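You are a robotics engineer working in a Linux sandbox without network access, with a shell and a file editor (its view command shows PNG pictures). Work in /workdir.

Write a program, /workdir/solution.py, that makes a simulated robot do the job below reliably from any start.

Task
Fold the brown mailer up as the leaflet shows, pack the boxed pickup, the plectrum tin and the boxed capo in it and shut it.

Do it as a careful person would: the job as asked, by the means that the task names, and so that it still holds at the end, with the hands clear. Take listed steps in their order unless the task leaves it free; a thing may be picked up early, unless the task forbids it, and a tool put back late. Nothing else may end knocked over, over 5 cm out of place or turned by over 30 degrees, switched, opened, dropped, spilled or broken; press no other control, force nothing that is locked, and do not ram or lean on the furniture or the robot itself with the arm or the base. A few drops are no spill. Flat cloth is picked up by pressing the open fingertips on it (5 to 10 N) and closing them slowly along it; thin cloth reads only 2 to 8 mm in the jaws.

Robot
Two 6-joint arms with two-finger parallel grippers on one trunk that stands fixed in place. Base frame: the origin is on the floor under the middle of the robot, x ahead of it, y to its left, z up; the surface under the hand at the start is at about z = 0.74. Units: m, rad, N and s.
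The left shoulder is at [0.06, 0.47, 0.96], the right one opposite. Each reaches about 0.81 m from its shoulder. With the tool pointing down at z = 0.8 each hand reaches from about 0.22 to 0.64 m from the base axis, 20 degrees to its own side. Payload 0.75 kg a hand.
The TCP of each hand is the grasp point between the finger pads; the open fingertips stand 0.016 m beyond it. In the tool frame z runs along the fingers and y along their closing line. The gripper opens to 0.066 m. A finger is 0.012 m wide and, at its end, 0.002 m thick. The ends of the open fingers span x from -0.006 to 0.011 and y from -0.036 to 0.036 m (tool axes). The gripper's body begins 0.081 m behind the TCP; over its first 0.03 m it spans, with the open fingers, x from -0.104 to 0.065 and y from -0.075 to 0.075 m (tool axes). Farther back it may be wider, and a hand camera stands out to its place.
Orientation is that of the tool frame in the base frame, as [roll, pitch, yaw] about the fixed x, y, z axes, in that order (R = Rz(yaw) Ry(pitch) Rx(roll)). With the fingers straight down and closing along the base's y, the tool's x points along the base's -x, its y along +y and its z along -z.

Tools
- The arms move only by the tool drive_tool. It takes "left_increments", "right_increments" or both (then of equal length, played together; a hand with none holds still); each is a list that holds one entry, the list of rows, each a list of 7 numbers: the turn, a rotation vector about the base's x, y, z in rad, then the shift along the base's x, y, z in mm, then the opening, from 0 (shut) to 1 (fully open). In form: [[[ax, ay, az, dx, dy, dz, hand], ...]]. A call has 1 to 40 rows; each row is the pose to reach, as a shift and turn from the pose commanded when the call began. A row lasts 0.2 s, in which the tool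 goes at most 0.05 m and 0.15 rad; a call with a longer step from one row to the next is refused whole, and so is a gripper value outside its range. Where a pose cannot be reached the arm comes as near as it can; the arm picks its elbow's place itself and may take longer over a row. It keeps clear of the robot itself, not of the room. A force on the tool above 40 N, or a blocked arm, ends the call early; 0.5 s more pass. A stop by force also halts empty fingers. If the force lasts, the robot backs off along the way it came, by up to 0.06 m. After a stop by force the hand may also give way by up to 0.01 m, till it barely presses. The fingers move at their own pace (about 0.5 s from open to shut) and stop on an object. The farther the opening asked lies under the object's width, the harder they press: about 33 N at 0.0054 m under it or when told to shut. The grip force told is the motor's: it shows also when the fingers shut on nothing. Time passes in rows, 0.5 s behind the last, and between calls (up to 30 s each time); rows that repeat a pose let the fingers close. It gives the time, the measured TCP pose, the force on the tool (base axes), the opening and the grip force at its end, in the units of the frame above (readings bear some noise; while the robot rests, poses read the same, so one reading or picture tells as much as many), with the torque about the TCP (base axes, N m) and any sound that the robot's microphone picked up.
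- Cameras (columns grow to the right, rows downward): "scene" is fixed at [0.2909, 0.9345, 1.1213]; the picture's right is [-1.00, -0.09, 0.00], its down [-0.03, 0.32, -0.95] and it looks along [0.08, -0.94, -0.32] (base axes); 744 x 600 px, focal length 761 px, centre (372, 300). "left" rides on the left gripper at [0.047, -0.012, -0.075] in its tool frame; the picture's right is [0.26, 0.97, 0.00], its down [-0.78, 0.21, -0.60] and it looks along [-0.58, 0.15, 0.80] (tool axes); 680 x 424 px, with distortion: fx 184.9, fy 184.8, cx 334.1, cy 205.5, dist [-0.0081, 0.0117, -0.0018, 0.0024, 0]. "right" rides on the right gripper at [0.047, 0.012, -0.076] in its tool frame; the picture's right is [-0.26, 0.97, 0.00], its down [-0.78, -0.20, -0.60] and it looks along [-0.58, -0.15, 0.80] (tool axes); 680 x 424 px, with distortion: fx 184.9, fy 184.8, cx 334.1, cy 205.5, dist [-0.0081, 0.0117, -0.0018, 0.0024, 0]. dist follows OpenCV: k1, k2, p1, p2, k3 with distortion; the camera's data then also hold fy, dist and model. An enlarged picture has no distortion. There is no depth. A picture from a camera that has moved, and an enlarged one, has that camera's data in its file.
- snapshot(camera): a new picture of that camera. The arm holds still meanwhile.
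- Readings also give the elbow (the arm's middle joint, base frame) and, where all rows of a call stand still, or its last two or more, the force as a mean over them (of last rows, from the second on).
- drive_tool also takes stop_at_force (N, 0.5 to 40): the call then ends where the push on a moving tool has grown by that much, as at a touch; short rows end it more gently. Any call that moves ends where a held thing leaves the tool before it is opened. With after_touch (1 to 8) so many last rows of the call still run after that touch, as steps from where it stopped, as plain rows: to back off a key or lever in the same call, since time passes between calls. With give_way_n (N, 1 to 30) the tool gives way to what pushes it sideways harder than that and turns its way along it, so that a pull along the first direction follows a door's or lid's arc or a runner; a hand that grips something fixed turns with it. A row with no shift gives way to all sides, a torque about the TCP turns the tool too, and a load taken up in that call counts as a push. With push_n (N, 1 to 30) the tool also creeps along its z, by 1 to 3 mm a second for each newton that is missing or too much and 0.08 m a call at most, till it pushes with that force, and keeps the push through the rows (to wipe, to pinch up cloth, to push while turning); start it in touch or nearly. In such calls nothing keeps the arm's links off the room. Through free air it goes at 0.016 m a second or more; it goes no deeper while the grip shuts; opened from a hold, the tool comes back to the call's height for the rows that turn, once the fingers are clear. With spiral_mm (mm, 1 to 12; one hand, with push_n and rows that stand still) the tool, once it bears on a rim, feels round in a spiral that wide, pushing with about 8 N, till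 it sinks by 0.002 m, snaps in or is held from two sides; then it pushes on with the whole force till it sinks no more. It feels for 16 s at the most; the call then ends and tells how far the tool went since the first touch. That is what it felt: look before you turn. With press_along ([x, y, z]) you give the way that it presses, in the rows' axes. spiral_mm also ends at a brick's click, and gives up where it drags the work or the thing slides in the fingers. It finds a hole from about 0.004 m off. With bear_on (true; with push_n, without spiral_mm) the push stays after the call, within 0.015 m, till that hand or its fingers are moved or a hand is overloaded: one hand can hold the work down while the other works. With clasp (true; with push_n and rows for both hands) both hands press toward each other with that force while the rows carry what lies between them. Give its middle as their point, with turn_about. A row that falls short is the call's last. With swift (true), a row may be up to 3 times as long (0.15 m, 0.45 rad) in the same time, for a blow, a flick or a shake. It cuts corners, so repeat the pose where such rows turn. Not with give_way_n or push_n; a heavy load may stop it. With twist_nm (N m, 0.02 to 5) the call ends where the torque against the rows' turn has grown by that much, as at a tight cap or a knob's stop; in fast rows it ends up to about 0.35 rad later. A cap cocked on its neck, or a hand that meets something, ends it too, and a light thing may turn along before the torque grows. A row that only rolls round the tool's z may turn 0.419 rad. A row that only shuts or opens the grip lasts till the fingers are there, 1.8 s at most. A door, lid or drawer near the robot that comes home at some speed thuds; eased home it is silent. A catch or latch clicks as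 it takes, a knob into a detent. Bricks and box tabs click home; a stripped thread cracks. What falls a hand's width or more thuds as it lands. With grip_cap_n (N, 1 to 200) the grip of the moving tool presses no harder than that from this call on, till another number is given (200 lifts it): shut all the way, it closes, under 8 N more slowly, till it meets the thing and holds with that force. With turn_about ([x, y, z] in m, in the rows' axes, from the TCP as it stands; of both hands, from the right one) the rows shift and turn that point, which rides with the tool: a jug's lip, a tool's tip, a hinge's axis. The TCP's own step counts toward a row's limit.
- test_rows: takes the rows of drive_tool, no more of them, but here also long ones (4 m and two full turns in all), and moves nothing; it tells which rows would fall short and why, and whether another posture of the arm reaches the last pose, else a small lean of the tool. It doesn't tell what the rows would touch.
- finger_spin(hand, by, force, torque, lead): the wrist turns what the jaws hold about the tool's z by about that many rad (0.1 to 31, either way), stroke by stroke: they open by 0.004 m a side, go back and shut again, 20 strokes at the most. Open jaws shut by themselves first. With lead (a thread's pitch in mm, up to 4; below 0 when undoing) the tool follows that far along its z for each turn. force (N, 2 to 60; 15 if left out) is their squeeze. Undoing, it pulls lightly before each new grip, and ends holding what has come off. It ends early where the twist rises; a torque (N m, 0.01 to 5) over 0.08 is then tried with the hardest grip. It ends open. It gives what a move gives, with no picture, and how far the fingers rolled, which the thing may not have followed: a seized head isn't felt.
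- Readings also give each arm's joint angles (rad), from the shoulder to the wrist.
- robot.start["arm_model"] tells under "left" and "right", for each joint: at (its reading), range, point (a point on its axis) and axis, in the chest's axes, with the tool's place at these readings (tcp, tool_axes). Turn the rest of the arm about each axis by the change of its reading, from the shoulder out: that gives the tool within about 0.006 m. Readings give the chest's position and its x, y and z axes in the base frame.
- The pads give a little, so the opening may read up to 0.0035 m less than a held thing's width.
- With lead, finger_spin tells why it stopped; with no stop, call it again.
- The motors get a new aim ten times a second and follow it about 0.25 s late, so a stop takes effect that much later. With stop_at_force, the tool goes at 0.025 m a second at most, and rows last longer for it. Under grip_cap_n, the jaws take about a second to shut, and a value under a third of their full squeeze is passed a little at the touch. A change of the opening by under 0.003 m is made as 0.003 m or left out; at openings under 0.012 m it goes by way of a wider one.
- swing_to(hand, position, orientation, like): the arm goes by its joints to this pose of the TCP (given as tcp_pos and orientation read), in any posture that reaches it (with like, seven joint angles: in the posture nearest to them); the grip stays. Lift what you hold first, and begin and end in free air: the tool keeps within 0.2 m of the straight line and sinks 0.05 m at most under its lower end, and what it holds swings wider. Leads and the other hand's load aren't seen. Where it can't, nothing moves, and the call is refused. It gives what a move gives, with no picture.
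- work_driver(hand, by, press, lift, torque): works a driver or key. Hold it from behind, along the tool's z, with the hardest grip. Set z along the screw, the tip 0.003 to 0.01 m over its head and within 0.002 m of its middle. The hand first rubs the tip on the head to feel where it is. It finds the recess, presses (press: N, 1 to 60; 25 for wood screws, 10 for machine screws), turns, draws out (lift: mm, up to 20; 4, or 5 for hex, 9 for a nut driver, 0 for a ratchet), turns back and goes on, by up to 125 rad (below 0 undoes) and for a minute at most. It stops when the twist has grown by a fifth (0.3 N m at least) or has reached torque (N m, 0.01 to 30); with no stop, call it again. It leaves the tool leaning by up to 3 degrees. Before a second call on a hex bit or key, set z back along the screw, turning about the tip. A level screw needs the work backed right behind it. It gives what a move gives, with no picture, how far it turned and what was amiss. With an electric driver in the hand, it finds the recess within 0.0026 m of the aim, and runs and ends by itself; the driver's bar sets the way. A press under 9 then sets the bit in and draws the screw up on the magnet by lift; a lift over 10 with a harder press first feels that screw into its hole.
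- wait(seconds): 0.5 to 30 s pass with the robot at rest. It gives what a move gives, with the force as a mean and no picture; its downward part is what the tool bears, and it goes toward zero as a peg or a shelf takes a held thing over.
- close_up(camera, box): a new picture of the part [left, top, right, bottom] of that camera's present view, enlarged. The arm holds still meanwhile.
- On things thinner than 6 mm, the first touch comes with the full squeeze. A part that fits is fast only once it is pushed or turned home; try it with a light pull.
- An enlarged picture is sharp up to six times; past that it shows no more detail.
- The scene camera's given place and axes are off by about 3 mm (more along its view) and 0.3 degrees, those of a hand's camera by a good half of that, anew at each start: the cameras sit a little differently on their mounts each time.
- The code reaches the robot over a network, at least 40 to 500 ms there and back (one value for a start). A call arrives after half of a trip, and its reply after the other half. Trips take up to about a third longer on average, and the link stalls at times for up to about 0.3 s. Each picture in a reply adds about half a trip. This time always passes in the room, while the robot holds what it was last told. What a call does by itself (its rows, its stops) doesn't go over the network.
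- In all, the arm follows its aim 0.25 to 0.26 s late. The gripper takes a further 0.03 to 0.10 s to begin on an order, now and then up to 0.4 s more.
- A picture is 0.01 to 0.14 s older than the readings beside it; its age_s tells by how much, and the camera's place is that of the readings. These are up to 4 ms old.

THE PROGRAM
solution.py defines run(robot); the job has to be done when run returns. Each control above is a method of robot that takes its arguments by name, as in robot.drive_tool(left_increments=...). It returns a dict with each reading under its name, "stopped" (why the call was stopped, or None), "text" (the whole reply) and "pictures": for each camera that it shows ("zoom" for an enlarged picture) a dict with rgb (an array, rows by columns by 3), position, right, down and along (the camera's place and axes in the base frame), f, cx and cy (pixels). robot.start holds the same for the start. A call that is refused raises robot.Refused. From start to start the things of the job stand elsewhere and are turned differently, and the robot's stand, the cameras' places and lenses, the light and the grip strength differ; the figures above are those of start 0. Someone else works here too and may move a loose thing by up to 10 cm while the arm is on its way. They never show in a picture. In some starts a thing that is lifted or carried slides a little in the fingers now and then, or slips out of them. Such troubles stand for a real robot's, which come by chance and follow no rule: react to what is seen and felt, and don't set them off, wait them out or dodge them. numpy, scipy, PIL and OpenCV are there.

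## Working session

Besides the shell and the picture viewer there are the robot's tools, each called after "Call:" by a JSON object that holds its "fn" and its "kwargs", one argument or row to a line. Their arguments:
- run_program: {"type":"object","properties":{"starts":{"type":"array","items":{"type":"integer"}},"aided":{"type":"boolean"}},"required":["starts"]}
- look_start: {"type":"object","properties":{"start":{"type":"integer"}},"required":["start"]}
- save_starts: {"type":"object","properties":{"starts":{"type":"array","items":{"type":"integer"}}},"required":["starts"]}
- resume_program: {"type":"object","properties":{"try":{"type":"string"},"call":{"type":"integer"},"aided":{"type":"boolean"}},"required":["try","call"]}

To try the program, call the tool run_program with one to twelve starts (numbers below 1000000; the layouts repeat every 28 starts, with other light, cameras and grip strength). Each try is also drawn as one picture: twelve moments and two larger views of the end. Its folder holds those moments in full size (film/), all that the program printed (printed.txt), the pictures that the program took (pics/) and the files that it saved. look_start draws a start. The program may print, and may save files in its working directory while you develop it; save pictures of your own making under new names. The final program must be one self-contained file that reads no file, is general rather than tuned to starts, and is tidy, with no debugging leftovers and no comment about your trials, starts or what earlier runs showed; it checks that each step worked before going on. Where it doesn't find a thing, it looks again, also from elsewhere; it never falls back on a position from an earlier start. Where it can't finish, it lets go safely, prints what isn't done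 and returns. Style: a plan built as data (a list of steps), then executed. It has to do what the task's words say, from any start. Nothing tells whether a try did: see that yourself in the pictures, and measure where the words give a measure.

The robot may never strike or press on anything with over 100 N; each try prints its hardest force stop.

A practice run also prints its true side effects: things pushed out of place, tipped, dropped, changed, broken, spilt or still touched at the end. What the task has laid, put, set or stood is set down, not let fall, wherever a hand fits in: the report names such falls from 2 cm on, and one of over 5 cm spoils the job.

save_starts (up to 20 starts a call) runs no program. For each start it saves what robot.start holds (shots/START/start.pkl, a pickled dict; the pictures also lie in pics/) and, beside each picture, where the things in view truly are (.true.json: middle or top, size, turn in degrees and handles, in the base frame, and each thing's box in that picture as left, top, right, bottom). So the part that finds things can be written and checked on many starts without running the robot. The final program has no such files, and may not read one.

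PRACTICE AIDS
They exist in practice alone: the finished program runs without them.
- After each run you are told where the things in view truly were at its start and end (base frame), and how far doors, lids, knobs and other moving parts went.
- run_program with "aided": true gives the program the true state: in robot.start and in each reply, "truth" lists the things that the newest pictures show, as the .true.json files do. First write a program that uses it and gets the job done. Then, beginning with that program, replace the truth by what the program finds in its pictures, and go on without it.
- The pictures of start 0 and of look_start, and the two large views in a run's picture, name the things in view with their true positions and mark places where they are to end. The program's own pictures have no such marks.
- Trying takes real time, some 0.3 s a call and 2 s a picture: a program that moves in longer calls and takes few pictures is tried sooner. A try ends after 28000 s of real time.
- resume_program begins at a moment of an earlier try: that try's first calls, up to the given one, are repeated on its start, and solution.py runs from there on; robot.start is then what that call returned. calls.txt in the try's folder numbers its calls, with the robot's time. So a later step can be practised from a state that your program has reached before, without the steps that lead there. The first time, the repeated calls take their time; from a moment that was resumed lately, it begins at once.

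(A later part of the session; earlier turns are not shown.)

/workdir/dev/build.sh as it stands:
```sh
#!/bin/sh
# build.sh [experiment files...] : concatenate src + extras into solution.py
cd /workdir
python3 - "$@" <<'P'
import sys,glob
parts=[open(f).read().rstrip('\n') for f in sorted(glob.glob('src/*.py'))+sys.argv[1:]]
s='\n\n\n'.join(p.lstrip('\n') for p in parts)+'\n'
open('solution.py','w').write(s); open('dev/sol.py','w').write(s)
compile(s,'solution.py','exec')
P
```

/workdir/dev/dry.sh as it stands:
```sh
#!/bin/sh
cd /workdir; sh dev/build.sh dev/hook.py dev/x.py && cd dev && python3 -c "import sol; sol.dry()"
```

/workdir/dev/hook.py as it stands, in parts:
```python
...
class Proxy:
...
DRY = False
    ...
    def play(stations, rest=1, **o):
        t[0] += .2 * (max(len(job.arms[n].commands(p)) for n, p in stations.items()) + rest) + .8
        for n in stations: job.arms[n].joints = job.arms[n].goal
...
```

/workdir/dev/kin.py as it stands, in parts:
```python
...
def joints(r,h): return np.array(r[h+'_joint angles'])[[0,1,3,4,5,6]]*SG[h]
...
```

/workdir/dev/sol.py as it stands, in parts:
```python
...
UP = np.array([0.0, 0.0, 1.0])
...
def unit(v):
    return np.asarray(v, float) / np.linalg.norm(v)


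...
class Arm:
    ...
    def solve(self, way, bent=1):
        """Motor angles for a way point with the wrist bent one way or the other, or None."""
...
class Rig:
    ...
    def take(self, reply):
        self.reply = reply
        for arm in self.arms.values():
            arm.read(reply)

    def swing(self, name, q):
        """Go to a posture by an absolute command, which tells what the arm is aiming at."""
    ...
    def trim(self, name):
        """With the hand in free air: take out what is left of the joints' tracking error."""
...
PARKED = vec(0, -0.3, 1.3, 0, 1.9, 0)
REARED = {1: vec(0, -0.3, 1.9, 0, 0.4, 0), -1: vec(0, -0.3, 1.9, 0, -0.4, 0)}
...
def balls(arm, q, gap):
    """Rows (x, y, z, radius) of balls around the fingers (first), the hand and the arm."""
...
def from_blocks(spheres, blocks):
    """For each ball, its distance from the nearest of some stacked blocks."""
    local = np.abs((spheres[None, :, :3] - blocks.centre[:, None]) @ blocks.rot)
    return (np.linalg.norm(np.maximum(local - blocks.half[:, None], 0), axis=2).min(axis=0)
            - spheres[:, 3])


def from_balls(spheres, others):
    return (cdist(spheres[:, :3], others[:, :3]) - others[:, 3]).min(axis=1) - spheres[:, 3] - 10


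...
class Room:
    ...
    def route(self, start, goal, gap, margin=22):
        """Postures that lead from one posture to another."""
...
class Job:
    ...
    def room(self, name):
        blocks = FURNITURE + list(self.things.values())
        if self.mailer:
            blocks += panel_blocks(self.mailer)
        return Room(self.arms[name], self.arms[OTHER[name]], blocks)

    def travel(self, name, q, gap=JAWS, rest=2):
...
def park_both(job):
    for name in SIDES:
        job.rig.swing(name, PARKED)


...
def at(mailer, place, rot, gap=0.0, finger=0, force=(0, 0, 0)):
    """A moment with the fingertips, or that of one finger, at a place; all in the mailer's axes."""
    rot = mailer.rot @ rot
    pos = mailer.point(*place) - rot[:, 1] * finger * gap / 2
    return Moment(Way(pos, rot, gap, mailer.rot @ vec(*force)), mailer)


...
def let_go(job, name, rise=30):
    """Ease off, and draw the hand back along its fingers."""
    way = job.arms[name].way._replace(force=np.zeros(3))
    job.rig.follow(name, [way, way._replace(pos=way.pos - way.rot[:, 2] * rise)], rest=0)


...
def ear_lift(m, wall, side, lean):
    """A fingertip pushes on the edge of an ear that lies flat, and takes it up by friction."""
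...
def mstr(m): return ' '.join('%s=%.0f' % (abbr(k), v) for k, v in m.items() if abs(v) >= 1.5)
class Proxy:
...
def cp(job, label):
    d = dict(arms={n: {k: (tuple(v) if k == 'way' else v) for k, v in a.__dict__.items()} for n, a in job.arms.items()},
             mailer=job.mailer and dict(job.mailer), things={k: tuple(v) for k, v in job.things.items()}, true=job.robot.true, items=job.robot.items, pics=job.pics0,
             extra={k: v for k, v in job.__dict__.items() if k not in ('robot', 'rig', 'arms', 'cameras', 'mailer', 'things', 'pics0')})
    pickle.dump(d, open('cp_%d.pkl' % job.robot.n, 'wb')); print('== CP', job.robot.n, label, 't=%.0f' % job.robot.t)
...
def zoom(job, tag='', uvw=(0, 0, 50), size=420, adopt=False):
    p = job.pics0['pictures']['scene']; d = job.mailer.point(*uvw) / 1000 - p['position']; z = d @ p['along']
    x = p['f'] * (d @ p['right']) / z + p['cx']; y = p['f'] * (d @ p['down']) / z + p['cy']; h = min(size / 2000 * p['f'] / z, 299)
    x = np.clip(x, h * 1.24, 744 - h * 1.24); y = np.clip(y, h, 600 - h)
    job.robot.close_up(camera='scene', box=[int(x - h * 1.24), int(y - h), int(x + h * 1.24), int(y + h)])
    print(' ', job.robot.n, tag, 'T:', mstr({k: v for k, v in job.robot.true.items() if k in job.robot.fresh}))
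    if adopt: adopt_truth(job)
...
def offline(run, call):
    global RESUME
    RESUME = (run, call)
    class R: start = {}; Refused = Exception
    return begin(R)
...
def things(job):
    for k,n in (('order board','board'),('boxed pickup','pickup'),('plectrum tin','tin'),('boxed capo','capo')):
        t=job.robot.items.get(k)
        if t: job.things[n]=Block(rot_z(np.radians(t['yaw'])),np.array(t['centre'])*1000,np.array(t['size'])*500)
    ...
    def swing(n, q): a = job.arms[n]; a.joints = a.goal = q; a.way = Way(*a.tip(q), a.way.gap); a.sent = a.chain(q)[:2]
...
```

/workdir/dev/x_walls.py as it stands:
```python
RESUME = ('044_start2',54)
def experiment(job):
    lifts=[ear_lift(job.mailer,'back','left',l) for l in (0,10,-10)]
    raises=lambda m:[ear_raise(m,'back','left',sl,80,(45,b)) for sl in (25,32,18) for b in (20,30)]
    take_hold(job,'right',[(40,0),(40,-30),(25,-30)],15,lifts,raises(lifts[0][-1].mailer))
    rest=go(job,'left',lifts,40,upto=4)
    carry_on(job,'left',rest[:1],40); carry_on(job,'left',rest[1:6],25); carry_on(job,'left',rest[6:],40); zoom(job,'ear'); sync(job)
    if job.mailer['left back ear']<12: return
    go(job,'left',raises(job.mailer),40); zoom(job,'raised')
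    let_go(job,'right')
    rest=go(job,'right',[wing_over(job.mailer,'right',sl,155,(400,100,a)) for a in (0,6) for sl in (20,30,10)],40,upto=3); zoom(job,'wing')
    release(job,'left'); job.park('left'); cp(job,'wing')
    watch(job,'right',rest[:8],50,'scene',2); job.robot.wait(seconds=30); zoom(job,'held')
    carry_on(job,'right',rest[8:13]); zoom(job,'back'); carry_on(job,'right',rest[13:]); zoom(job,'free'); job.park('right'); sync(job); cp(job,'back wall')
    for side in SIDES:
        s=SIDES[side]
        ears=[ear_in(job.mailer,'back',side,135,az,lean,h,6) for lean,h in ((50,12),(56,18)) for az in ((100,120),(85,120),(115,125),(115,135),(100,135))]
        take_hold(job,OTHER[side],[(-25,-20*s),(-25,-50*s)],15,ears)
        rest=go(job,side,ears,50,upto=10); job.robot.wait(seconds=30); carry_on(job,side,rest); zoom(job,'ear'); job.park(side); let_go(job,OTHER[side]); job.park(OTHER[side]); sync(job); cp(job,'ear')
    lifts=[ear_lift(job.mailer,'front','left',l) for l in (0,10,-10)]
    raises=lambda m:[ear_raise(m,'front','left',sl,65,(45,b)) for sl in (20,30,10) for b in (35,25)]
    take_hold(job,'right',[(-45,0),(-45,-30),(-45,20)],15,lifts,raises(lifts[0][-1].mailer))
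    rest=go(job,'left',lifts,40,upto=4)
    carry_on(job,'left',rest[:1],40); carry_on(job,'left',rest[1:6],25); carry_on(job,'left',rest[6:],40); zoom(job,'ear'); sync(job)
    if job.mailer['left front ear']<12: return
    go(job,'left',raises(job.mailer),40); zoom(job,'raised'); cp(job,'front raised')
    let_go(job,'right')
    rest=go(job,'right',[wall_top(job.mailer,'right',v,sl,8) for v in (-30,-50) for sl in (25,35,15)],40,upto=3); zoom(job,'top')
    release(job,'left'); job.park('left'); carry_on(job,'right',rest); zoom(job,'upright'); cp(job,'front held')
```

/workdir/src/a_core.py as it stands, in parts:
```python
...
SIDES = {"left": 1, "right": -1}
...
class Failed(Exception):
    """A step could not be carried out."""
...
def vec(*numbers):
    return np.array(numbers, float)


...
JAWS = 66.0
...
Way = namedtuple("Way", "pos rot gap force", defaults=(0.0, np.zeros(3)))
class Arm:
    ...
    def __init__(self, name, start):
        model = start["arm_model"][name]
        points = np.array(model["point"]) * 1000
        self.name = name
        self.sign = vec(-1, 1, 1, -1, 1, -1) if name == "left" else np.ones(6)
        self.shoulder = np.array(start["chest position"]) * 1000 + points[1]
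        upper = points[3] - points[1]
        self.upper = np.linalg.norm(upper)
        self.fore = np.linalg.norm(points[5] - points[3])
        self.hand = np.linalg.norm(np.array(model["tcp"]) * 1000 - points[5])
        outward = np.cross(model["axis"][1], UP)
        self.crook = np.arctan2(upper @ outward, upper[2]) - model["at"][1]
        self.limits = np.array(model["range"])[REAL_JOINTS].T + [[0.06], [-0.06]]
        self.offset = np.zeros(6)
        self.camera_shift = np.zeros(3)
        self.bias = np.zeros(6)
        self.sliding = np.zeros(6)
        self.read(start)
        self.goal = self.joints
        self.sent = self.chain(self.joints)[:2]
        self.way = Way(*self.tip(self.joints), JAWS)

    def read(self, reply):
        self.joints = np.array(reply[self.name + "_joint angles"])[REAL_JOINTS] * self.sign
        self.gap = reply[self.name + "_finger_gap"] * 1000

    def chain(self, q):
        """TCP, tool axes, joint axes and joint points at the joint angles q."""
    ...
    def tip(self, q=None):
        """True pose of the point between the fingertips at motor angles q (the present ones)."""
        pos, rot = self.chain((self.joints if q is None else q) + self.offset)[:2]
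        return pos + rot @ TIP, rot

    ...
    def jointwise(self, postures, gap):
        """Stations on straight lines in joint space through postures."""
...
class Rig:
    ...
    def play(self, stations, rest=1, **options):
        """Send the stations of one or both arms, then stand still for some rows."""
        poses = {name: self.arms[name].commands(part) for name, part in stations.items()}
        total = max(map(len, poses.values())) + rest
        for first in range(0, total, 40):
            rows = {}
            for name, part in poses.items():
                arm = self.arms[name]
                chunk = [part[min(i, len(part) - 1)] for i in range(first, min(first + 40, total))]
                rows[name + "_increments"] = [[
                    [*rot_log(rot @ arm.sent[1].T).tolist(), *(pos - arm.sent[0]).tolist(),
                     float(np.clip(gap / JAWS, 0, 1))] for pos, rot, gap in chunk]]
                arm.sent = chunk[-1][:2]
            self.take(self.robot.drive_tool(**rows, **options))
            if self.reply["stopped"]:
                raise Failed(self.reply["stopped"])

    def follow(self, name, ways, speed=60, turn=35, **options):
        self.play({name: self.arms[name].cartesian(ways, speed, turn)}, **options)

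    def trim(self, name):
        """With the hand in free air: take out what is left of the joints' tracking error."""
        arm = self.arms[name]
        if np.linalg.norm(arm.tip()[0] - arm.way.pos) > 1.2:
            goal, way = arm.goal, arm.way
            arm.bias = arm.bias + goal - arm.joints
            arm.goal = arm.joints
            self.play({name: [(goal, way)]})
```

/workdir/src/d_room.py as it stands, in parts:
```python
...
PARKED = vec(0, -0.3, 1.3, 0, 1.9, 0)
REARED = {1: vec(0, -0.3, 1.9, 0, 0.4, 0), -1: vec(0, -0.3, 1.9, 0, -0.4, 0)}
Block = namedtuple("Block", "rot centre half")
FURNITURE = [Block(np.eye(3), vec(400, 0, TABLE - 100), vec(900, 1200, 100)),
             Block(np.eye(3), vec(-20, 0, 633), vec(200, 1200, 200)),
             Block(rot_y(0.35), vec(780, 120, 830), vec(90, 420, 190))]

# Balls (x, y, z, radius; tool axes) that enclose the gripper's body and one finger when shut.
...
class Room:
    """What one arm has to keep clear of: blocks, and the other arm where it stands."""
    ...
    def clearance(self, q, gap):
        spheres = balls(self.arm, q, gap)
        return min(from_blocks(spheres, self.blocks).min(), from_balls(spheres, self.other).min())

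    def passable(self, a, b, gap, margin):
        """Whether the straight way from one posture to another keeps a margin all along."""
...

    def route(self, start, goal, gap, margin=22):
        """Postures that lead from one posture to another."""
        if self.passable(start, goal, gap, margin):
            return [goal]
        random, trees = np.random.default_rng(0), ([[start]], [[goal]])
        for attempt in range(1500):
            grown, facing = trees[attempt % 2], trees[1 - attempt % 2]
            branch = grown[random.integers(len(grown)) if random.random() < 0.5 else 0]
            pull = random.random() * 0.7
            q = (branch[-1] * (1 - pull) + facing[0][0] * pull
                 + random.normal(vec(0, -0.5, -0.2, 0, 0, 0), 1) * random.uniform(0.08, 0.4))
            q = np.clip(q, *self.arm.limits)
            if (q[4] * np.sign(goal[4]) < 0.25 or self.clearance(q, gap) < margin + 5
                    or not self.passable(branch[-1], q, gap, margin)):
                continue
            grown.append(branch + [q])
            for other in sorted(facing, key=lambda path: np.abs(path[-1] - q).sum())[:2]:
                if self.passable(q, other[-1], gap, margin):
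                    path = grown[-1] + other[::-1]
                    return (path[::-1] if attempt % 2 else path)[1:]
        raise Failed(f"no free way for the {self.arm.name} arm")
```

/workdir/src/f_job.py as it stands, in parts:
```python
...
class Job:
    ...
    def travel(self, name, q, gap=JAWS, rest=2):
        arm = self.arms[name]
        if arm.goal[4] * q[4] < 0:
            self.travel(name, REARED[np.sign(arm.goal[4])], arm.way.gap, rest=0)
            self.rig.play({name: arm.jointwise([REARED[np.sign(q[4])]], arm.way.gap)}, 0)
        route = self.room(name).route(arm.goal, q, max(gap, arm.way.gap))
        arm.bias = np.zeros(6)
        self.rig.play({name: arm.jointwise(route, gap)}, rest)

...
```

```bash
cd /workdir; ls runs/050_start2 runs/050_start2/pics | head -60; sed -n 66,80p runs/050_start2/calls.txt; ls runs/049_start2; cat runs/049_start2/printed.txt | grep -v '^ *$' | cut -c1-200
```

```text
runs/050_start2:
calls.txt
cp_111.pkl
cp_78.pkl
cp_95.pkl
film
film.png
pics
printed.txt
solution.py

runs/050_start2/pics:
075_zoom.json
075_zoom.png
087_zoom.json
087_zoom.png
092_zoom.json
092_zoom.png
102_zoom.json
102_zoom.png
107_zoom.json
107_zoom.png
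109_zoom.json
109_zoom.png
111_zoom.json
111_zoom.png
113_zoom.json
113_zoom.png
116_zoom.json
116_zoom.png
118_zoom.json
118_zoom.png
120_zoom.json
120_zoom.png
136_zoom.json
136_zoom.png
66 178.1 s drive_tool
67 183.5 s drive_tool
68 183.6 s close_up
69 186.2 s drive_tool
70 191.4 s drive_tool
71 195.0 s drive_tool
72 197.1 s drive_tool
73 200.6 s drive_tool
74 203.2 s drive_tool
75 207.4 s drive_tool
76 207.5 s close_up
77 210.2 s drive_tool
78 217.2 s drive_tool
79 220.6 s drive_tool
80 220.7 s close_up
calls.txt
film
film.png
pics
printed.txt
solution.py
[-0.   -0.31  1.9  -0.01  0.4   0.01]
[-0.   -0.31  1.9   0.01 -0.4  -0.02]
[ 0.3   0.    1.91 -1.2  -1.    1.  ]
[-0.   -0.31  1.91  0.01  0.4  -0.02]
it found no way there; nothing moved
[ 0.3  -0.    2.    0.    0.59 -0.  ]
[ 0.3  0.   1.9 -1.2 -1.   1. ]
```

```bash
cd /workdir; python3 - <<'P'
import re
s=open('src/a_core.py').read()
s=s.replace('''            if self.reply["stopped"]:
                raise Failed(self.reply["stopped"])
''','''            if self.reply["stopped"]:
                for name in poses:
                    self.arms[name].halt()
                raise Failed(self.reply["stopped"])
''')
s=s.replace('''        self.sliding = np.zeros(6)
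        self.read(start)
        self.goal = self.joints
        self.sent = self.chain(self.joints)[:2]
        self.way = Way(*self.tip(self.joints), JAWS)
''','''        self.sliding = np.zeros(6)
        self.read(start)
        self.way = Way(*self.tip(), JAWS)
        self.halt()

    def halt(self):
        """Take the place where the arm stands as the one that it is aiming at."""
        self.goal, self.sent = self.joints, self.chain(self.joints)[:2]
        self.way = Way(*self.tip(), self.way.gap)
''')
s=s.replace('''        if np.linalg.norm(arm.tip()[0] - arm.way.pos) > 1.2:
''','''        if np.abs(arm.goal - arm.joints).max() > 0.12:
            arm.halt()
            raise Failed(f"the {name} arm did not get where it was sent")
        if np.linalg.norm(arm.tip()[0] - arm.way.pos) > 1.2:
''')
open('src/a_core.py','w').write(s)
P
cat > dev/x.py <<'P'
RESUME = None
def experiment(job):
    park_both(job)
    def tr(f,*a):
        try: f(*a); print(a[0], np.round(a[1],2).tolist(), '->', job.arms[a[0]].joints.round(2).tolist(), 't %.0f'%job.robot.t)
        except Exception as e: print(a[0], np.round(a[1],2).tolist(), 'REFUSED', str(e)[:80])
    for n,s in SIDES.items():
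        A=vec(0,-0.1,1.9,0,0.8,0)
        for B in (vec(0,-0.1,1.9,1.2*s,-1,-s), vec(0,-0.1,1.9,-1.2*s,-1,s), vec(0,0.1,1.7,0,-0.7,0), vec(0,-0.1,1.9,0.5*s,-0.6,0)):
            tr(job.rig.swing,n,A); tr(job.rig.swing,n,B)
        tr(job.rig.swing,n,PARKED)
    n='right'
    job.travel(n,vec(0.9,0.5,1.6,-0.8,0.5,1.2))
    job.travel(n,REARED[1],rest=0); print(job.arms[n].joints.round(2).tolist())
    job.rig.play({n: job.arms[n].jointwise([REARED[-1]], 30)}, 0); print(job.arms[n].joints.round(2).tolist())
    job.travel(n,vec(0.59,0.4,1.67,-1.49,-0.98,1.07)); print(job.arms[n].joints.round(2).tolist())
P
sh dev/build.sh dev/hook.py dev/x.py
```

```text
(no output)
```

Call:
{"fn": "run_program", "kwargs": {
  "starts": [2],
  "aided": true
}}

```text
start 2: the program ran to its end; ended at 68 s after 24 calls; force stops 0; side effects: none; picture: runs/051_start2/film.png
truly, at the start (base frame, m): brown mailer middle [0.307, 0.152, 0.741], turned -79.0 degrees; boxed pickup middle [0.437, -0.263, 0.758], turned -101.0 degrees; brown mailer inside top [0.311, 0.153, 0.743], turned -79.0 degrees; plectrum tin middle [0.358, -0.243, 0.756], turned -110.0 degrees; boxed capo middle [0.282, -0.224, 0.756], turned -99.0 degrees; brown mailer back wall middle [0.402, 0.17, 0.741], turned to -0.0 degrees (shut 90.0, open 0.0); brown mailer right outer wall middle [0.331, 0.021, 0.741], turned to 0.0 degrees (shut 90.0, open 0.0); brown mailer right back ear middle [0.423, 0.049, 0.741], turned to 0.0 degrees (shut 90.0, open 0.0); brown mailer right wall top middle [0.338, -0.018, 0.741], turned to 0.0 degrees (shut 90.0, open 0.0); brown mailer front wall middle [0.212, 0.135, 0.741], turned to 0.0 degrees (shut 90.0, open 0.0); brown mailer right front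 ear middle [0.235, 0.014, 0.741], turned to -0.0 degrees (shut 90.0, open 0.0); brown mailer right inner wall middle [0.345, -0.055, 0.741], turned to 0.0 degrees (shut 90.0, open 0.0); brown mailer lid middle [0.496, 0.188, 0.741], turned to -0.0 degrees (shut 90.0, open 0.0); brown mailer right lid wing middle [0.517, 0.076, 0.741], turned to 0.0 degrees (shut 90.0, open 0.0); brown mailer left outer wall middle [0.282, 0.284, 0.741], turned to 0.0 degrees (shut 90.0, open 0.0); brown mailer left back ear middle [0.378, 0.29, 0.741], turned to 0.0 degrees (shut 90.0, open 0.0)
truly, at the end (base frame, m): brown mailer middle [0.307, 0.152, 0.741], turned -79.0 degrees; boxed pickup middle [0.437, -0.263, 0.758], turned -101.0 degrees; brown mailer inside top [0.311, 0.153, 0.743], turned -79.0 degrees; plectrum tin middle [0.358, -0.243, 0.756], turned -110.0 degrees; boxed capo middle [0.282, -0.224, 0.756], turned -99.0 degrees; brown mailer right inner wall middle [0.345, -0.055, 0.741], turned to 0.0 degrees (shut 90.0, open 0.0); brown mailer right wall top middle [0.338, -0.018, 0.741], turned to 0.0 degrees (shut 90.0, open 0.0); brown mailer right back ear middle [0.423, 0.049, 0.741], turned to 0.0 degrees (shut 90.0, open 0.0); brown mailer right outer wall middle [0.331, 0.021, 0.741], turned to 0.0 degrees (shut 90.0, open 0.0); brown mailer right lid wing middle [0.517, 0.076, 0.741], turned to 0.0 degrees (shut 90.0, open 0.0); brown mailer right front ear middle [0.235, 0.014, 0.741], turned to -0.0 degrees (shut 90.0, open 0.0); brown mailer back wall middle [0.402, 0.17, 0.741], turned to -0.0 degrees (shut 90.0, open 0.0); order board middle [0.362, -0.244, 0.744], turned -104.0 degrees; brown mailer lid middle [0.496, 0.188, 0.741], turned to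 -0.0 degrees (shut 90.0, open 0.0); brown mailer front wall middle [0.212, 0.135, 0.741], turned to 0.0 degrees (shut 90.0, open 0.0); brown mailer tuck flap middle [0.586, 0.205, 0.741], turned to -0.0 degrees (shut 90.0, open 0.0)
truly, parts that move: brown mailer back wall turns from 90 (shut) to 0 (open) degrees: -0 at the start, -0 to -0 on the way, -0 at the end; brown mailer right outer wall turns from 90 (shut) to 0 (open) degrees: 0 at the start, 0 to 0 on the way, 0 at the end; brown mailer right back ear turns from 90 (shut) to 0 (open) degrees: 0 at the start, 0 to 0 on the way, 0 at the end; brown mailer right wall top turns from 90 (shut) to 0 (open) degrees: 0 at the start, 0 to 0 on the way, 0 at the end; brown mailer front wall turns from 90 (shut) to 0 (open) degrees: 0 at the start, 0 to 0 on the way, 0 at the end; brown mailer right front ear turns from 90 (shut) to 0 (open) degrees: -0 at the start, -0 to -0 on the way, -0 at the end; brown mailer right inner wall turns from 90 (shut) to 0 (open) degrees: 0 at the start, 0 to 0 on the way, 0 at the end; brown mailer lid turns from 90 (shut) to 0 (open) degrees: -0 at the start, -0 to -0 on the way, -0 at the end
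left [0.0, -0.1, 1.9, 0.0, 0.8, 0.0] -> [-0.0, -0.1, 1.9, -0.0, 0.81, -0.0] t 6
left [0.0, -0.1, 1.9, 1.2, -1.0, -1.0] -> [-0.0, -0.1, 1.9, 1.2, -1.0, -1.0] t 8
left [0.0, -0.1, 1.9, 0.0, 0.8, 0.0] -> [-0.0, -0.12, 1.9, -0.0, 0.8, 0.0] t 11
left [0.0, -0.1, 1.9, -1.2, -1.0, 1.0] -> [0.0, -0.1, 1.9, -1.19, -1.0, 1.0] t 14
left [0.0, -0.1, 1.9, 0.0, 0.8, 0.0] -> [-0.0, -0.1, 1.9, -0.0, 0.8, 0.01] t 17
left [0.0, 0.1, 1.7, 0.0, -0.7, 0.0] -> [0.0, 0.1, 1.7, 0.0, -0.7, -0.0] t 19
left [0.0, -0.1, 1.9, 0.0, 0.8, 0.0] -> [-0.0, -0.1, 1.9, -0.0, 0.8, 0.0] t 22
left [0.0, -0.1, 1.9, 0.5, -0.6, 0.0] -> [-0.0, -0.1, 1.9, 0.52, -0.6, -0.02] t 24
left [0.0, -0.3, 1.3, 0.0, 1.9, 0.0] -> [-0.0, -0.3, 1.3, 0.0, 1.9, 0.0] t 28
right [0.0, -0.1, 1.9, 0.0, 0.8, 0.0] -> [0.0, -0.1, 1.9, -0.0, 0.8, 0.0] t 30
right [0.0, -0.1, 1.9, -1.2, -1.0, 1.0] -> [0.0, -0.12, 1.9, -1.2, -1.0, 1.0] t 33
right [0.0, -0.1, 1.9, 0.0, 0.8, 0.0] -> [0.0, -0.1, 1.9, 0.0, 0.8, 0.0] t 35
right [0.0, -0.1, 1.9, 1.2, -1.0, -1.0] -> [-0.0, -0.1, 1.9, 1.2, -0.99, -1.0] t 38
right [0.0, -0.1, 1.9, 0.0, 0.8, 0.0] -> [0.0, -0.1, 1.9, 0.0, 0.79, -0.01] t 41
right [0.0, 0.1, 1.7, 0.0, -0.7, 0.0] -> [0.0, 0.1, 1.7, 0.0, -0.7, -0.01] t 44
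right [0.0, -0.1, 1.9, 0.0, 0.8, 0.0] -> [-0.0, -0.1, 1.9, 0.0, 0.8, 0.0] t 46
right [0.0, -0.1, 1.9, -0.5, -0.6, 0.0] -> [0.0, -0.1, 1.9, -0.5, -0.6, 0.0] t 48
right [0.0, -0.3, 1.3, 0.0, 1.9, 0.0] -> [0.0, -0.3, 1.3, 0.0, 1.9, -0.0] t 52
[0.0, -0.3, 1.89, 0.0, 0.41, -0.0]
[0.0, -0.3, 1.9, 0.03, -0.4, -0.03]
[0.59, 0.4, 1.67, -1.48, -0.98, 1.07]
```

```bash
cd /workdir; python3 - <<'P'
s=open('src/d_room.py').read()
s=s.replace("REARED = {1: vec(0, -0.3, 1.9, 0, 0.4, 0), -1: vec(0, -0.3, 1.9, 0, -0.4, 0)}","REARED = {1: vec(0, -0.1, 1.9, 0, 0.8, 0), -1: vec(0, 0.1, 1.7, 0, -0.7, 0)}")
open('src/d_room.py','w').write(s)
s=open('src/f_job.py').read()
s=s.replace("""            self.rig.play({name: arm.jointwise([REARED[np.sign(q[4])]], arm.way.gap)}, 0)
""","""            self.rig.swing(name, REARED[np.sign(q[4])])
""")
open('src/f_job.py','w').write(s)
s=open('dev/x_walls.py').read()
s=s.replace("""zoom(job,'raised')
    let_go""","""zoom(job,'raised'); cp(job,'raised')
    let_go""")
open('dev/x.py','w').write(s)
P
sh dev/dry.sh | tail -4
```

```text
== front raised t=324 front=65 back=86 LFE=35 LBE=81 RBE=81 x=400 y=100
  right 14 at [-78. -30.  36.] lean 29 az -148 close 180 cam [ 0.1 -1.  -0.2] q345 [-0.5  0.7 -0.1]
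== front held t=369 front=90 back=86 LFE=35 LBE=81 RBE=81 x=400 y=100
cpu 3 s, robot 369 s
```

Call:
{"fn": "resume_program", "kwargs": {
  "try": "044_start2",
  "call": 54,
  "aided": true
}}

```text
start 2: the program ran to its end; ended at 193 s after 18 calls; force stops 0; side effects: wj order board was pushed out of place; wj box left back ear is still touched; picture: runs/052_start2/film.png
truly, at the start (base frame, m): brown mailer middle [0.307, 0.152, 0.741], turned -79.0 degrees; boxed pickup middle [0.437, -0.263, 0.758], turned -101.0 degrees; brown mailer inside top [0.311, 0.153, 0.743], turned -79.0 degrees; plectrum tin middle [0.358, -0.243, 0.756], turned -110.0 degrees; boxed capo middle [0.282, -0.224, 0.756], turned -99.0 degrees; brown mailer back wall middle [0.402, 0.17, 0.741], turned to -0.0 degrees (shut 90.0, open 0.0); brown mailer right outer wall middle [0.331, 0.021, 0.741], turned to 0.0 degrees (shut 90.0, open 0.0); brown mailer right back ear middle [0.423, 0.049, 0.741], turned to 0.0 degrees (shut 90.0, open 0.0); brown mailer right wall top middle [0.338, -0.018, 0.741], turned to 0.0 degrees (shut 90.0, open 0.0); brown mailer front wall middle [0.212, 0.135, 0.741], turned to 0.0 degrees (shut 90.0, open 0.0); brown mailer right front ear middle [0.235, 0.014, 0.741], turned to -0.0 degrees (shut 90.0, open 0.0); brown mailer right inner wall middle [0.345, -0.055, 0.741], turned to 0.0 degrees (shut 90.0, open 0.0); brown mailer lid middle [0.496, 0.188, 0.741], turned to -0.0 degrees (shut 90.0, open 0.0); brown mailer right lid wing middle [0.517, 0.076, 0.741], turned to 0.0 degrees (shut 90.0, open 0.0); brown mailer left outer wall middle [0.282, 0.284, 0.741], turned to 0.0 degrees (shut 90.0, open 0.0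); brown mailer left back ear middle [0.378, 0.29, 0.741], turned to 0.0 degrees (shut 90.0, open 0.0)
truly, at the end (base frame, m): brown mailer middle [0.312, 0.099, 0.742], turned -86.0 degrees; boxed pickup middle [0.606, -0.309, 0.754], turned -102.0 degrees; brown mailer inside top [0.316, 0.1, 0.744], turned -86.0 degrees; plectrum tin middle [0.456, -0.271, 0.756], turned -110.0 degrees; boxed capo middle [0.382, -0.253, 0.756], turned -99.0 degrees; brown mailer left back ear middle [0.363, 0.224, 0.777], turned to 19.3 degrees (shut 90.0, open 0.0); brown mailer left outer wall middle [0.303, 0.233, 0.742], turned to 0.2 degrees (shut 90.0, open 0.0); brown mailer left lid wing middle [0.391, 0.219, 0.871], turned to 0.0 degrees (shut 90.0, open 0.0); brown mailer left wall top middle [0.3, 0.272, 0.742], turned to 0.0 degrees (shut 90.0, open 0.0); brown mailer left inner wall middle [0.298, 0.31, 0.742], turned to -0.0 degrees (shut 90.0, open 0.0); brown mailer back wall middle [0.38, 0.104, 0.777], turned to 78.7 degrees (shut 90.0, open 0.0); brown mailer lid middle [0.399, 0.106, 0.871], turned to -0.1 degrees (shut 90.0, open 0.0); brown mailer left front ear middle [0.208, 0.215, 0.742], turned to 0.2 degrees (shut 90.0, open 0.0); brown mailer front wall middle [0.216, 0.093, 0.742], turned to 0.4 degrees (shut 90.0, open 0.0); brown mailer tuck flap middle [0.416, 0.107, 0.961], turned to -0.0 degrees (shut 90.0, open 0.0); brown mailer right back ear middle [0.388, -0.018, 0.776], turned to 0.0 degrees (shut 90.0, open 0.0)
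truly, parts that move: brown mailer back wall turns from 90 (shut) to 0 (open) degrees: -0 at the start, -0 to 78.9 on the way, 78.7 at the end; brown mailer right outer wall turns from 90 (shut) to 0 (open) degrees: 0 at the start, 0 to 0.1 on the way, 0.1 at the end; brown mailer right back ear turns from 90 (shut) to 0 (open) degrees: 0 at the start, 0 to 0 on the way, 0 at the end; brown mailer right wall top turns from 90 (shut) to 0 (open) degrees: 0 at the start, 0 to 0.1 on the way, 0.1 at the end; brown mailer front wall turns from 90 (shut) to 0 (open) degrees: 0 at the start, 0 to 0.4 on the way, 0.4 at the end; brown mailer right front ear turns from 90 (shut) to 0 (open) degrees: -0 at the start, -0 to -0 on the way, 0 at the end; brown mailer right inner wall turns from 90 (shut) to 0 (open) degrees: 0 at the start, 0 to 0 on the way, 0 at the end; brown mailer lid turns from 90 (shut) to 0 (open) degrees: -0 at the start, -0.1 to -0 on the way, -0.1 at the end
  * left 15 at [ 82. 128.   3.] lean 6 az 90 close 90 cam [-1.  0.  0.] q345 [-0.2  0.7 -0.5]
  * left 15 at [106. 109.  20.] lean 50 az 57 close 90 cam [-0.9  0.3  0.3] q345 [-0.9  1.2  0.5]
  right 7 at [40.  0.  6.] lean 42 az -147 close 123 cam [-0.6 -0.4 -0.7] q345 [-0.8  0.5  1.2]
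  left 14 at [ 82. 128.   4.] lean 12 az 31 close 90 cam [-1.   0.   0.2] q345 [-0.3  0.9 -0.4]
  64 ear T: x=321 y=103 yaw=4 LBE=20
  left 15 at [106. 109.  20.] lean 50 az 57 close 90 cam [-0.9  0.3  0.3] q345 [-0.9  1.3  0.5]
  68 raised T: x=320 y=104 yaw=5 back=79 LBE=20
== CP 68 raised t=184
  right 6 at [  86. -122.  143.] lean 70 az -86 close -180 cam [-0.2 -0.3 -0.9] q345 [-1.6 -1.1  1.1]
   ~~~~~~~~~~~~~~^^^^^^^^^^^^^^^^^^^^^^^^^^^^^
  File "solution.py", line 241, in swing
    self.take(self.robot.swing_to(
              ~~~~~~~~~~~~~~~~~~~^
        hand=name, position=(arm.sent[0] / 1000).tolist(),
        ^^^^^^^^^^^^^^^^^^^^^^^^^^^^^^^^^^^^^^^^^^^^^^^^^^
        orientation=Rotation.from_matrix(arm.sent[1]).as_euler("xyz").tolist(),
        ^^^^^^^^^^^^^^^^^^^^^^^^^^^^^^^^^^^^^^^^^^^^^^^^^^^^^^^^^^^^^^^^^^^^^^^
        like=np.insert(q * arm.sign, 2, 0).tolist()))
        ^^^^^^^^^^^^^^^^^^^^^^^^^^^^^^^^^^^^^^^^^^^^
  File "solution.py", line 1154, in g
    s.n += 1; r = f(**kw); s.fresh = set(); s.note(r)
                  ~^^^^^^
           ~~~~~~~~~~~~^^
Refused: it found no way there; nothing moved
```

```bash
cd /workdir; cat > dev/x.py <<'P'
RESUME = ('052_start2',68)
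def experiment(job):
    a=job.arms['right']; J=lambda t:print(t,a.joints.round(2).tolist(),a.goal.round(2).tolist(), 'tcp',np.array(job.rig.reply['right_tcp_pos'])*1000,'sent',a.sent[0])
    let_go(job,'right'); J('let go')
    print([q.round(2).tolist() for q in job.room('right').route(a.goal,REARED[1],24)])
    job.travel('right',REARED[1],24,rest=0); J('reared')
    job.rig.take(job.robot.wait(seconds=1)); J('wait')
    for B in (REARED[-1],vec(0,-0.1,1.9,-1.2,-1,1)):
        try: job.rig.swing('right',B); J('swung'); break
        except Exception as e: print('refused')
    HIDE=True
P
sh dev/build.sh dev/hook.py dev/x.py
```

```text
(no output)
```

Call:
{"fn": "resume_program", "kwargs": {
  "try": "052_start2",
  "call": 68,
  "aided": false
}}

```text
start 2: the program ran to its end; ended at 198 s after 6 calls; force stops 0; side effects: wj order board was pushed out of place; wj box left back ear is still touched; picture: runs/053_start2/film.png
truly, at the start (base frame, m): brown mailer middle [0.307, 0.152, 0.741], turned -79.0 degrees; boxed pickup middle [0.437, -0.263, 0.758], turned -101.0 degrees; brown mailer inside top [0.311, 0.153, 0.743], turned -79.0 degrees; plectrum tin middle [0.358, -0.243, 0.756], turned -110.0 degrees; boxed capo middle [0.282, -0.224, 0.756], turned -99.0 degrees; brown mailer back wall middle [0.402, 0.17, 0.741], turned to -0.0 degrees (shut 90.0, open 0.0); brown mailer right outer wall middle [0.331, 0.021, 0.741], turned to 0.0 degrees (shut 90.0, open 0.0); brown mailer right back ear middle [0.423, 0.049, 0.741], turned to 0.0 degrees (shut 90.0, open 0.0); brown mailer right wall top middle [0.338, -0.018, 0.741], turned to 0.0 degrees (shut 90.0, open 0.0); brown mailer front wall middle [0.212,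 0.135, 0.741], turned to 0.0 degrees (shut 90.0, open 0.0); brown mailer right front ear middle [0.235, 0.014, 0.741], turned to -0.0 degrees (shut 90.0, open 0.0); brown mailer right inner wall middle [0.345, -0.055, 0.741], turned to 0.0 degrees (shut 90.0, open 0.0); brown mailer lid middle [0.496, 0.188, 0.741], turned to -0.0 degrees (shut 90.0, open 0.0); brown mailer right lid wing middle [0.517, 0.076, 0.741], turned to 0.0 degrees (shut 90.0, open 0.0); brown mailer left outer wall middle [0.282, 0.284, 0.741], turned to 0.0 degrees (shut 90.0, open 0.0); brown mailer left back ear middle [0.378, 0.29, 0.741], turned to 0.0 degrees (shut 90.0, open 0.0)
truly, at the end (base frame, m): brown mailer middle [0.312, 0.099, 0.742], turned -86.0 degrees; boxed pickup middle [0.606, -0.309, 0.754], turned -102.0 degrees; brown mailer inside top [0.315, 0.1, 0.743], turned -86.0 degrees; plectrum tin middle [0.456, -0.271, 0.756], turned -110.0 degrees; boxed capo middle [0.382, -0.253, 0.756], turned -99.0 degrees; brown mailer left back ear middle [0.362, 0.224, 0.777], turned to 19.3 degrees (shut 90.0, open 0.0); brown mailer left outer wall middle [0.302, 0.233, 0.742], turned to 0.2 degrees (shut 90.0, open 0.0); brown mailer left lid wing middle [0.39, 0.219, 0.871], turned to 0.0 degrees (shut 90.0, open 0.0); brown mailer left wall top middle [0.3, 0.272, 0.742], turned to 0.0 degrees (shut 90.0, open 0.0); brown mailer left inner wall middle [0.297, 0.31, 0.742], turned to -0.0 degrees (shut 90.0, open 0.0); brown mailer back wall middle [0.38, 0.104, 0.777], turned to 78.7 degrees (shut 90.0, open 0.0); brown mailer lid middle [0.398, 0.105, 0.871], turned to -0.1 degrees (shut 90.0, open 0.0); brown mailer left front ear middle [0.208, 0.215, 0.742], turned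 to 0.2 degrees (shut 90.0, open 0.0); brown mailer front wall middle [0.215, 0.093, 0.742], turned to 0.4 degrees (shut 90.0, open 0.0); brown mailer tuck flap middle [0.416, 0.107, 0.961], turned to -0.0 degrees (shut 90.0, open 0.0); brown mailer right back ear middle [0.388, -0.018, 0.776], turned to 0.0 degrees (shut 90.0, open 0.0)
truly, parts that move: brown mailer back wall turns from 90 (shut) to 0 (open) degrees: -0 at the start, -0 to 78.9 on the way, 78.7 at the end; brown mailer right outer wall turns from 90 (shut) to 0 (open) degrees: 0 at the start, 0 to 0.1 on the way, 0.1 at the end; brown mailer right back ear turns from 90 (shut) to 0 (open) degrees: 0 at the start, 0 to 0 on the way, 0 at the end; brown mailer right wall top turns from 90 (shut) to 0 (open) degrees: 0 at the start, 0 to 0.1 on the way, 0.1 at the end; brown mailer front wall turns from 90 (shut) to 0 (open) degrees: 0 at the start, 0 to 0.4 on the way, 0.4 at the end; brown mailer right front ear turns from 90 (shut) to 0 (open) degrees: -0 at the start, -0 to -0 on the way, 0 at the end; brown mailer right inner wall turns from 90 (shut) to 0 (open) degrees: 0 at the start, 0 to 0 on the way, 0 at the end; brown mailer lid turns from 90 (shut) to 0 (open) degrees: -0 at the start, -0.1 to -0 on the way, -0.1 at the end
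let go [1.22, 0.87, 1.33, -0.93, 0.47, 1.33] [1.22, 0.86, 1.35, -0.94, 0.46, 1.33] tcp [342.1  88.1 779.2] sent [342.3  94.8 804.3]
[[1.24, 0.6, 1.44, -0.97, 0.75, 1.21], [2.12, 0.39, 0.78, -1.12, 0.96, 1.0], [0.72, -0.06, 1.73, -0.98, 0.53, 1.07], [-0.07, -0.51, 1.91, -0.05, 1.21, 0.09], [0.0, -0.1, 1.9, 0.0, 0.8, 0.0]]
reared [2.09, 0.39, 0.82, -1.13, 0.96, 1.02] [0.0, -0.1, 1.9, 0.0, 0.8, 0.0] tcp [-100.6  108.9 1296.4] sent [ 488.1 -468.8 1032.7]
wait [2.09, 0.39, 0.82, -1.13, 0.96, 1.02] [0.0, -0.1, 1.9, 0.0, 0.8, 0.0] tcp [-100.6  108.7 1296.5] sent [ 488.1 -468.8 1032.7]
refused
swung [-0.0, -0.1, 1.9, -1.2, -1.0, 1.0] [0.0, -0.1, 1.9, -1.2, -1.0, 1.0] tcp [ 500.6 -313.7 1232.1] sent [ 493.7 -314.2 1242.8]
```

```bash
cd /workdir; python3 - <<'P'
s=open('src/d_room.py').read()
s=s.replace("""                    return (path[::-1] if attempt % 2 else path)[1:]
        raise Failed(f"no free way for the {self.arm.name} arm")
""","""                    return self.tightened(path[::-1] if attempt % 2 else path, gap, margin)[1:]
        raise Failed(f"no free way for the {self.arm.name} arm")

    def tightened(self, path, gap, margin):
        \"\"\"A path with its needless corners left out and the others drawn in.\"\"\"
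        for _ in range(3):
            for i in range(len(path) - 2, 0, -1):
                before, corner, after = path[i - 1:i + 2]
                if self.passable(before, after, gap, margin):
                    del path[i]
                    continue
                for share in (0.6, 0.3):
                    q = corner + share * ((before + after) / 2 - corner)
                    if (self.clearance(q, gap) > margin + 5 and self.passable(before, q, gap, margin)
                            and self.passable(q, after, gap, margin)):
                        path[i] = q
                        break
        return path
""")
s=s.replace("""             Block(np.eye(3), vec(-20, 0, 633), vec(200, 1200, 200)),
""","""             Block(np.eye(3), vec(-20, 0, 633), vec(200, 1200, 200)),
             Block(np.eye(3), vec(-110, 0, 1200), vec(200, 330, 600)),
""")
s=s.replace("""            q = np.clip(q, *self.arm.limits)
""","""            q = np.clip(q, *self.arm.limits)
            q[0] = np.clip(q[0], -1.45, 1.45)
""")
open('src/d_room.py','w').write(s)
s=open('src/a_core.py').read()
s=s.replace("""                raise Failed(self.reply["stopped"])
""","""                raise Failed(self.reply["stopped"])
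        for name in poses:
            if np.abs(self.arms[name].goal - self.arms[name].joints).max() > 0.35:
                self.swing(name, self.arms[name].joints)
                raise Failed(f"the {name} arm did not get where it was sent")
""")
s=s.replace('''        if np.abs(arm.goal - arm.joints).max() > 0.12:
            arm.halt()
            raise Failed(f"the {name} arm did not get where it was sent")
''','''        if np.abs(arm.goal - arm.joints).max() > 0.1:
            raise Failed(f"something is in the way of the {name} arm")
''')
open('src/a_core.py','w').write(s)
s=open('dev/x_walls.py').read()
i=s.index("    lifts=[ear_lift(job.mailer,'back'"); j=s.index("    let_go(job,'right')")
s=s[:i]+s[j:]
s=s.replace("('044_start2',54)","('052_start2',68)")
open('dev/x.py','w').write(s)
s=open('dev/hook.py').read()
s+='''_route = Room.route
def _r(self, start, goal, *a):
    r = _route(self, start, goal, *a)
    if DRY and len(r) > 1: print('     via', self.arm.name, [q.round(1).tolist() for q in r[:-1]])
    return r
Room.route = _r
'''
open('dev/hook.py','w').write(s)
P
sh dev/dry.sh | cut -c1-170
```

```text
  right 6 at [  86. -122.  143.] lean 70 az -86 close -180 cam [-0.2 -0.3 -0.9] q345 [-1.6 -1.1  1.1]
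 get_ready
    job.travel(choice.name, choice.start, choice.stroke[0].way.gap)
    ~~~~~~~~~~^^^^^^^^^^^^^^^^^^^^^^^^^^^^^^^^^^^^^^^^^^^^^^^^^^^^^
  File "/workdir/dev/sol.py", line 767, in travel
    self.travel(name, REARED[np.sign(arm.goal[4])], arm.way.gap, rest=0)
    ~~~~~~~~~~~^^^^^^^^^^^^^^^^^^^^^^^^^^^^^^^^^^^^^^^^^^^^^^^^^^^^^^^^^
  File "/workdir/dev/sol.py", line 769, in travel
    route = self.room(name).route(arm.goal, q, max(gap, arm.way.gap))
  File "/workdir/dev/sol.py", line 1289, in _r
    r = _route(self, start, goal, *a)
  File "/workdir/dev/sol.py", line 722, in route
    raise Failed(f"no free way for the {self.arm.name} arm")
sol.Failed: no free way for the right arm

cpu 4 s, robot 3 s
```

```bash
cd /workdir; python3 - <<'P'
s=open('src/d_room.py').read()
old=s[s.index("            pull = random.random() * 0.7"):s.index("                    or not self.passable(branch[-1], q, gap, margin)):")]
new='''            q = self.nearby(branch[-1], facing[0][0], random)
            if (q is None or q[4] * np.sign(goal[4]) < 0.25 or abs(q[0]) > 1.45
                    or self.clearance(q, gap) < min(margin, self.clearance(branch[-1], gap)) + 5
'''
s=s.replace(old,new)
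s=s.replace('''    def route(self''','''    def nearby(self, q, target, random):
        """A posture at random near another: with the hand drawn up and in, or towards a target."""
        if random.random() < 0.5:
            pos, rot = self.arm.tip(q)
            away = unit(self.arm.shoulder - pos) + UP * 0.7 - rot[:, 2] * 0.5
            step = random.normal(away, 0.7) * random.uniform(15, 90)
            return self.arm.solve(Way(pos + step, rot), np.sign(q[4]))
        step = random.normal(vec(0, -0.5, 0, 0, 0, 0), 1) * random.uniform(0.05, 0.35)
        return np.clip(q + (target - q) * random.random() * 0.7 + step, *self.arm.limits)

    def route(self''')
open('src/d_room.py','w').write(s)
P
sh dev/dry.sh | cut -c1-170
```

```text
  right 6 at [  86. -122.  143.] lean 70 az -86 close -180 cam [-0.2 -0.3 -0.9] q345 [-1.6 -1.1  1.1]
 get_ready
    job.travel(choice.name, choice.start, choice.stroke[0].way.gap)
    ~~~~~~~~~~^^^^^^^^^^^^^^^^^^^^^^^^^^^^^^^^^^^^^^^^^^^^^^^^^^^^^
  File "/workdir/dev/sol.py", line 774, in travel
    self.travel(name, REARED[np.sign(arm.goal[4])], arm.way.gap, rest=0)
    ~~~~~~~~~~~^^^^^^^^^^^^^^^^^^^^^^^^^^^^^^^^^^^^^^^^^^^^^^^^^^^^^^^^^
  File "/workdir/dev/sol.py", line 776, in travel
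    route = self.room(name).route(arm.goal, q, max(gap, arm.way.gap))
  File "/workdir/dev/sol.py", line 1296, in _r
    r = _route(self, start, goal, *a)
  File "/workdir/dev/sol.py", line 729, in route
    raise Failed(f"no free way for the {self.arm.name} arm")
sol.Failed: no free way for the right arm

cpu 6 s, robot 3 s
```

```bash
cd /workdir/dev; cat > t6.py <<'P'
from sol import *
job=offline('052_start2',68)
a=job.arms['right']; room=job.room('right')
print(mstr(job.mailer), {k:(v.centre.round(),v.half.round()) for k,v in job.things.items()})
def cl(q):
    sp=balls(a,q,24); b=from_blocks(sp,room.blocks); o=from_balls(sp,room.other); return '%.0f #%d other %.0f #%d'%(b.min(),b.argmin(),o.min(),o.argmin())
pos,rot=a.tip(a.goal)
for d in range(0,200,25):
    q=a.solve(Way(pos-rot[:,2]*30+unit(a.shoulder-pos)*d+UP*d*.3,rot)); print(d,q if q is None else (q.round(2).tolist(),cl(q)))
print(cl(REARED[1]),cl(REARED[-1]),cl(PARKED))
P
python3 t6.py
```

```text
back=80 LBE=20 x=316 y=105 yaw=4 {'board': (array([ 466., -275.,  744.]), array([ 65., 120.,   4.])), 'pickup': (array([ 606., -309.,  754.]), array([48., 21., 10.])), 'tin': (array([ 456., -271.,  756.]), array([29., 21.,  8.])), 'capo': (array([ 382., -253.,  756.]), array([40., 15.,  8.]))}
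0 ([1.22, 0.86, 1.35, -0.94, 0.46, 1.33], '-19 #35 other 112 #1')
25 ([1.23, 0.76, 1.49, -1.01, 0.44, 1.42], '-23 #35 other 134 #0')
50 ([1.24, 0.67, 1.61, -1.07, 0.43, 1.49], '-26 #35 other 158 #0')
75 ([1.24, 0.58, 1.73, -1.12, 0.43, 1.55], '-22 #35 other 183 #0')
100 ([1.25, 0.49, 1.83, -1.14, 0.43, 1.58], '-25 #34 other 209 #0')
125 ([1.26, 0.4, 1.93, -1.15, 0.43, 1.6], '-29 #34 other 235 #0')
150 ([1.27, 0.31, 2.02, -1.15, 0.44, 1.61], '-30 #32 other 262 #0')
175 ([1.29, 0.21, 2.1, -1.13, 0.45, 1.59], '-27 #31 other 289 #0')
85 #38 other 663 #21 85 #38 other 719 #21 85 #38 other 723 #38
```

```bash
cd /workdir; ls runs/053_start2/film; python3 - <<'P'
from PIL import Image
import glob
f=sorted(glob.glob('runs/053_start2/film/*'))
ims=[Image.open(x).convert('RGB') for x in (f[3],f[7])]
print([i.size for i in ims])
w=Image.new('RGB',(1100,440))
for k,i in enumerate(ims): w.paste(i.resize((550,440)),(550*k,0))
w.save('/tmp/a.png')
P
```

```text
00_148s.png
01_148s.png
02_156s.png
03_156s.png
04_167s.png
05_167s.png
06_177s.png
07_177s.png
08_192s.png
09_192s.png
10_198s.png
11_198s.png
[(640, 400), (640, 400)]
```

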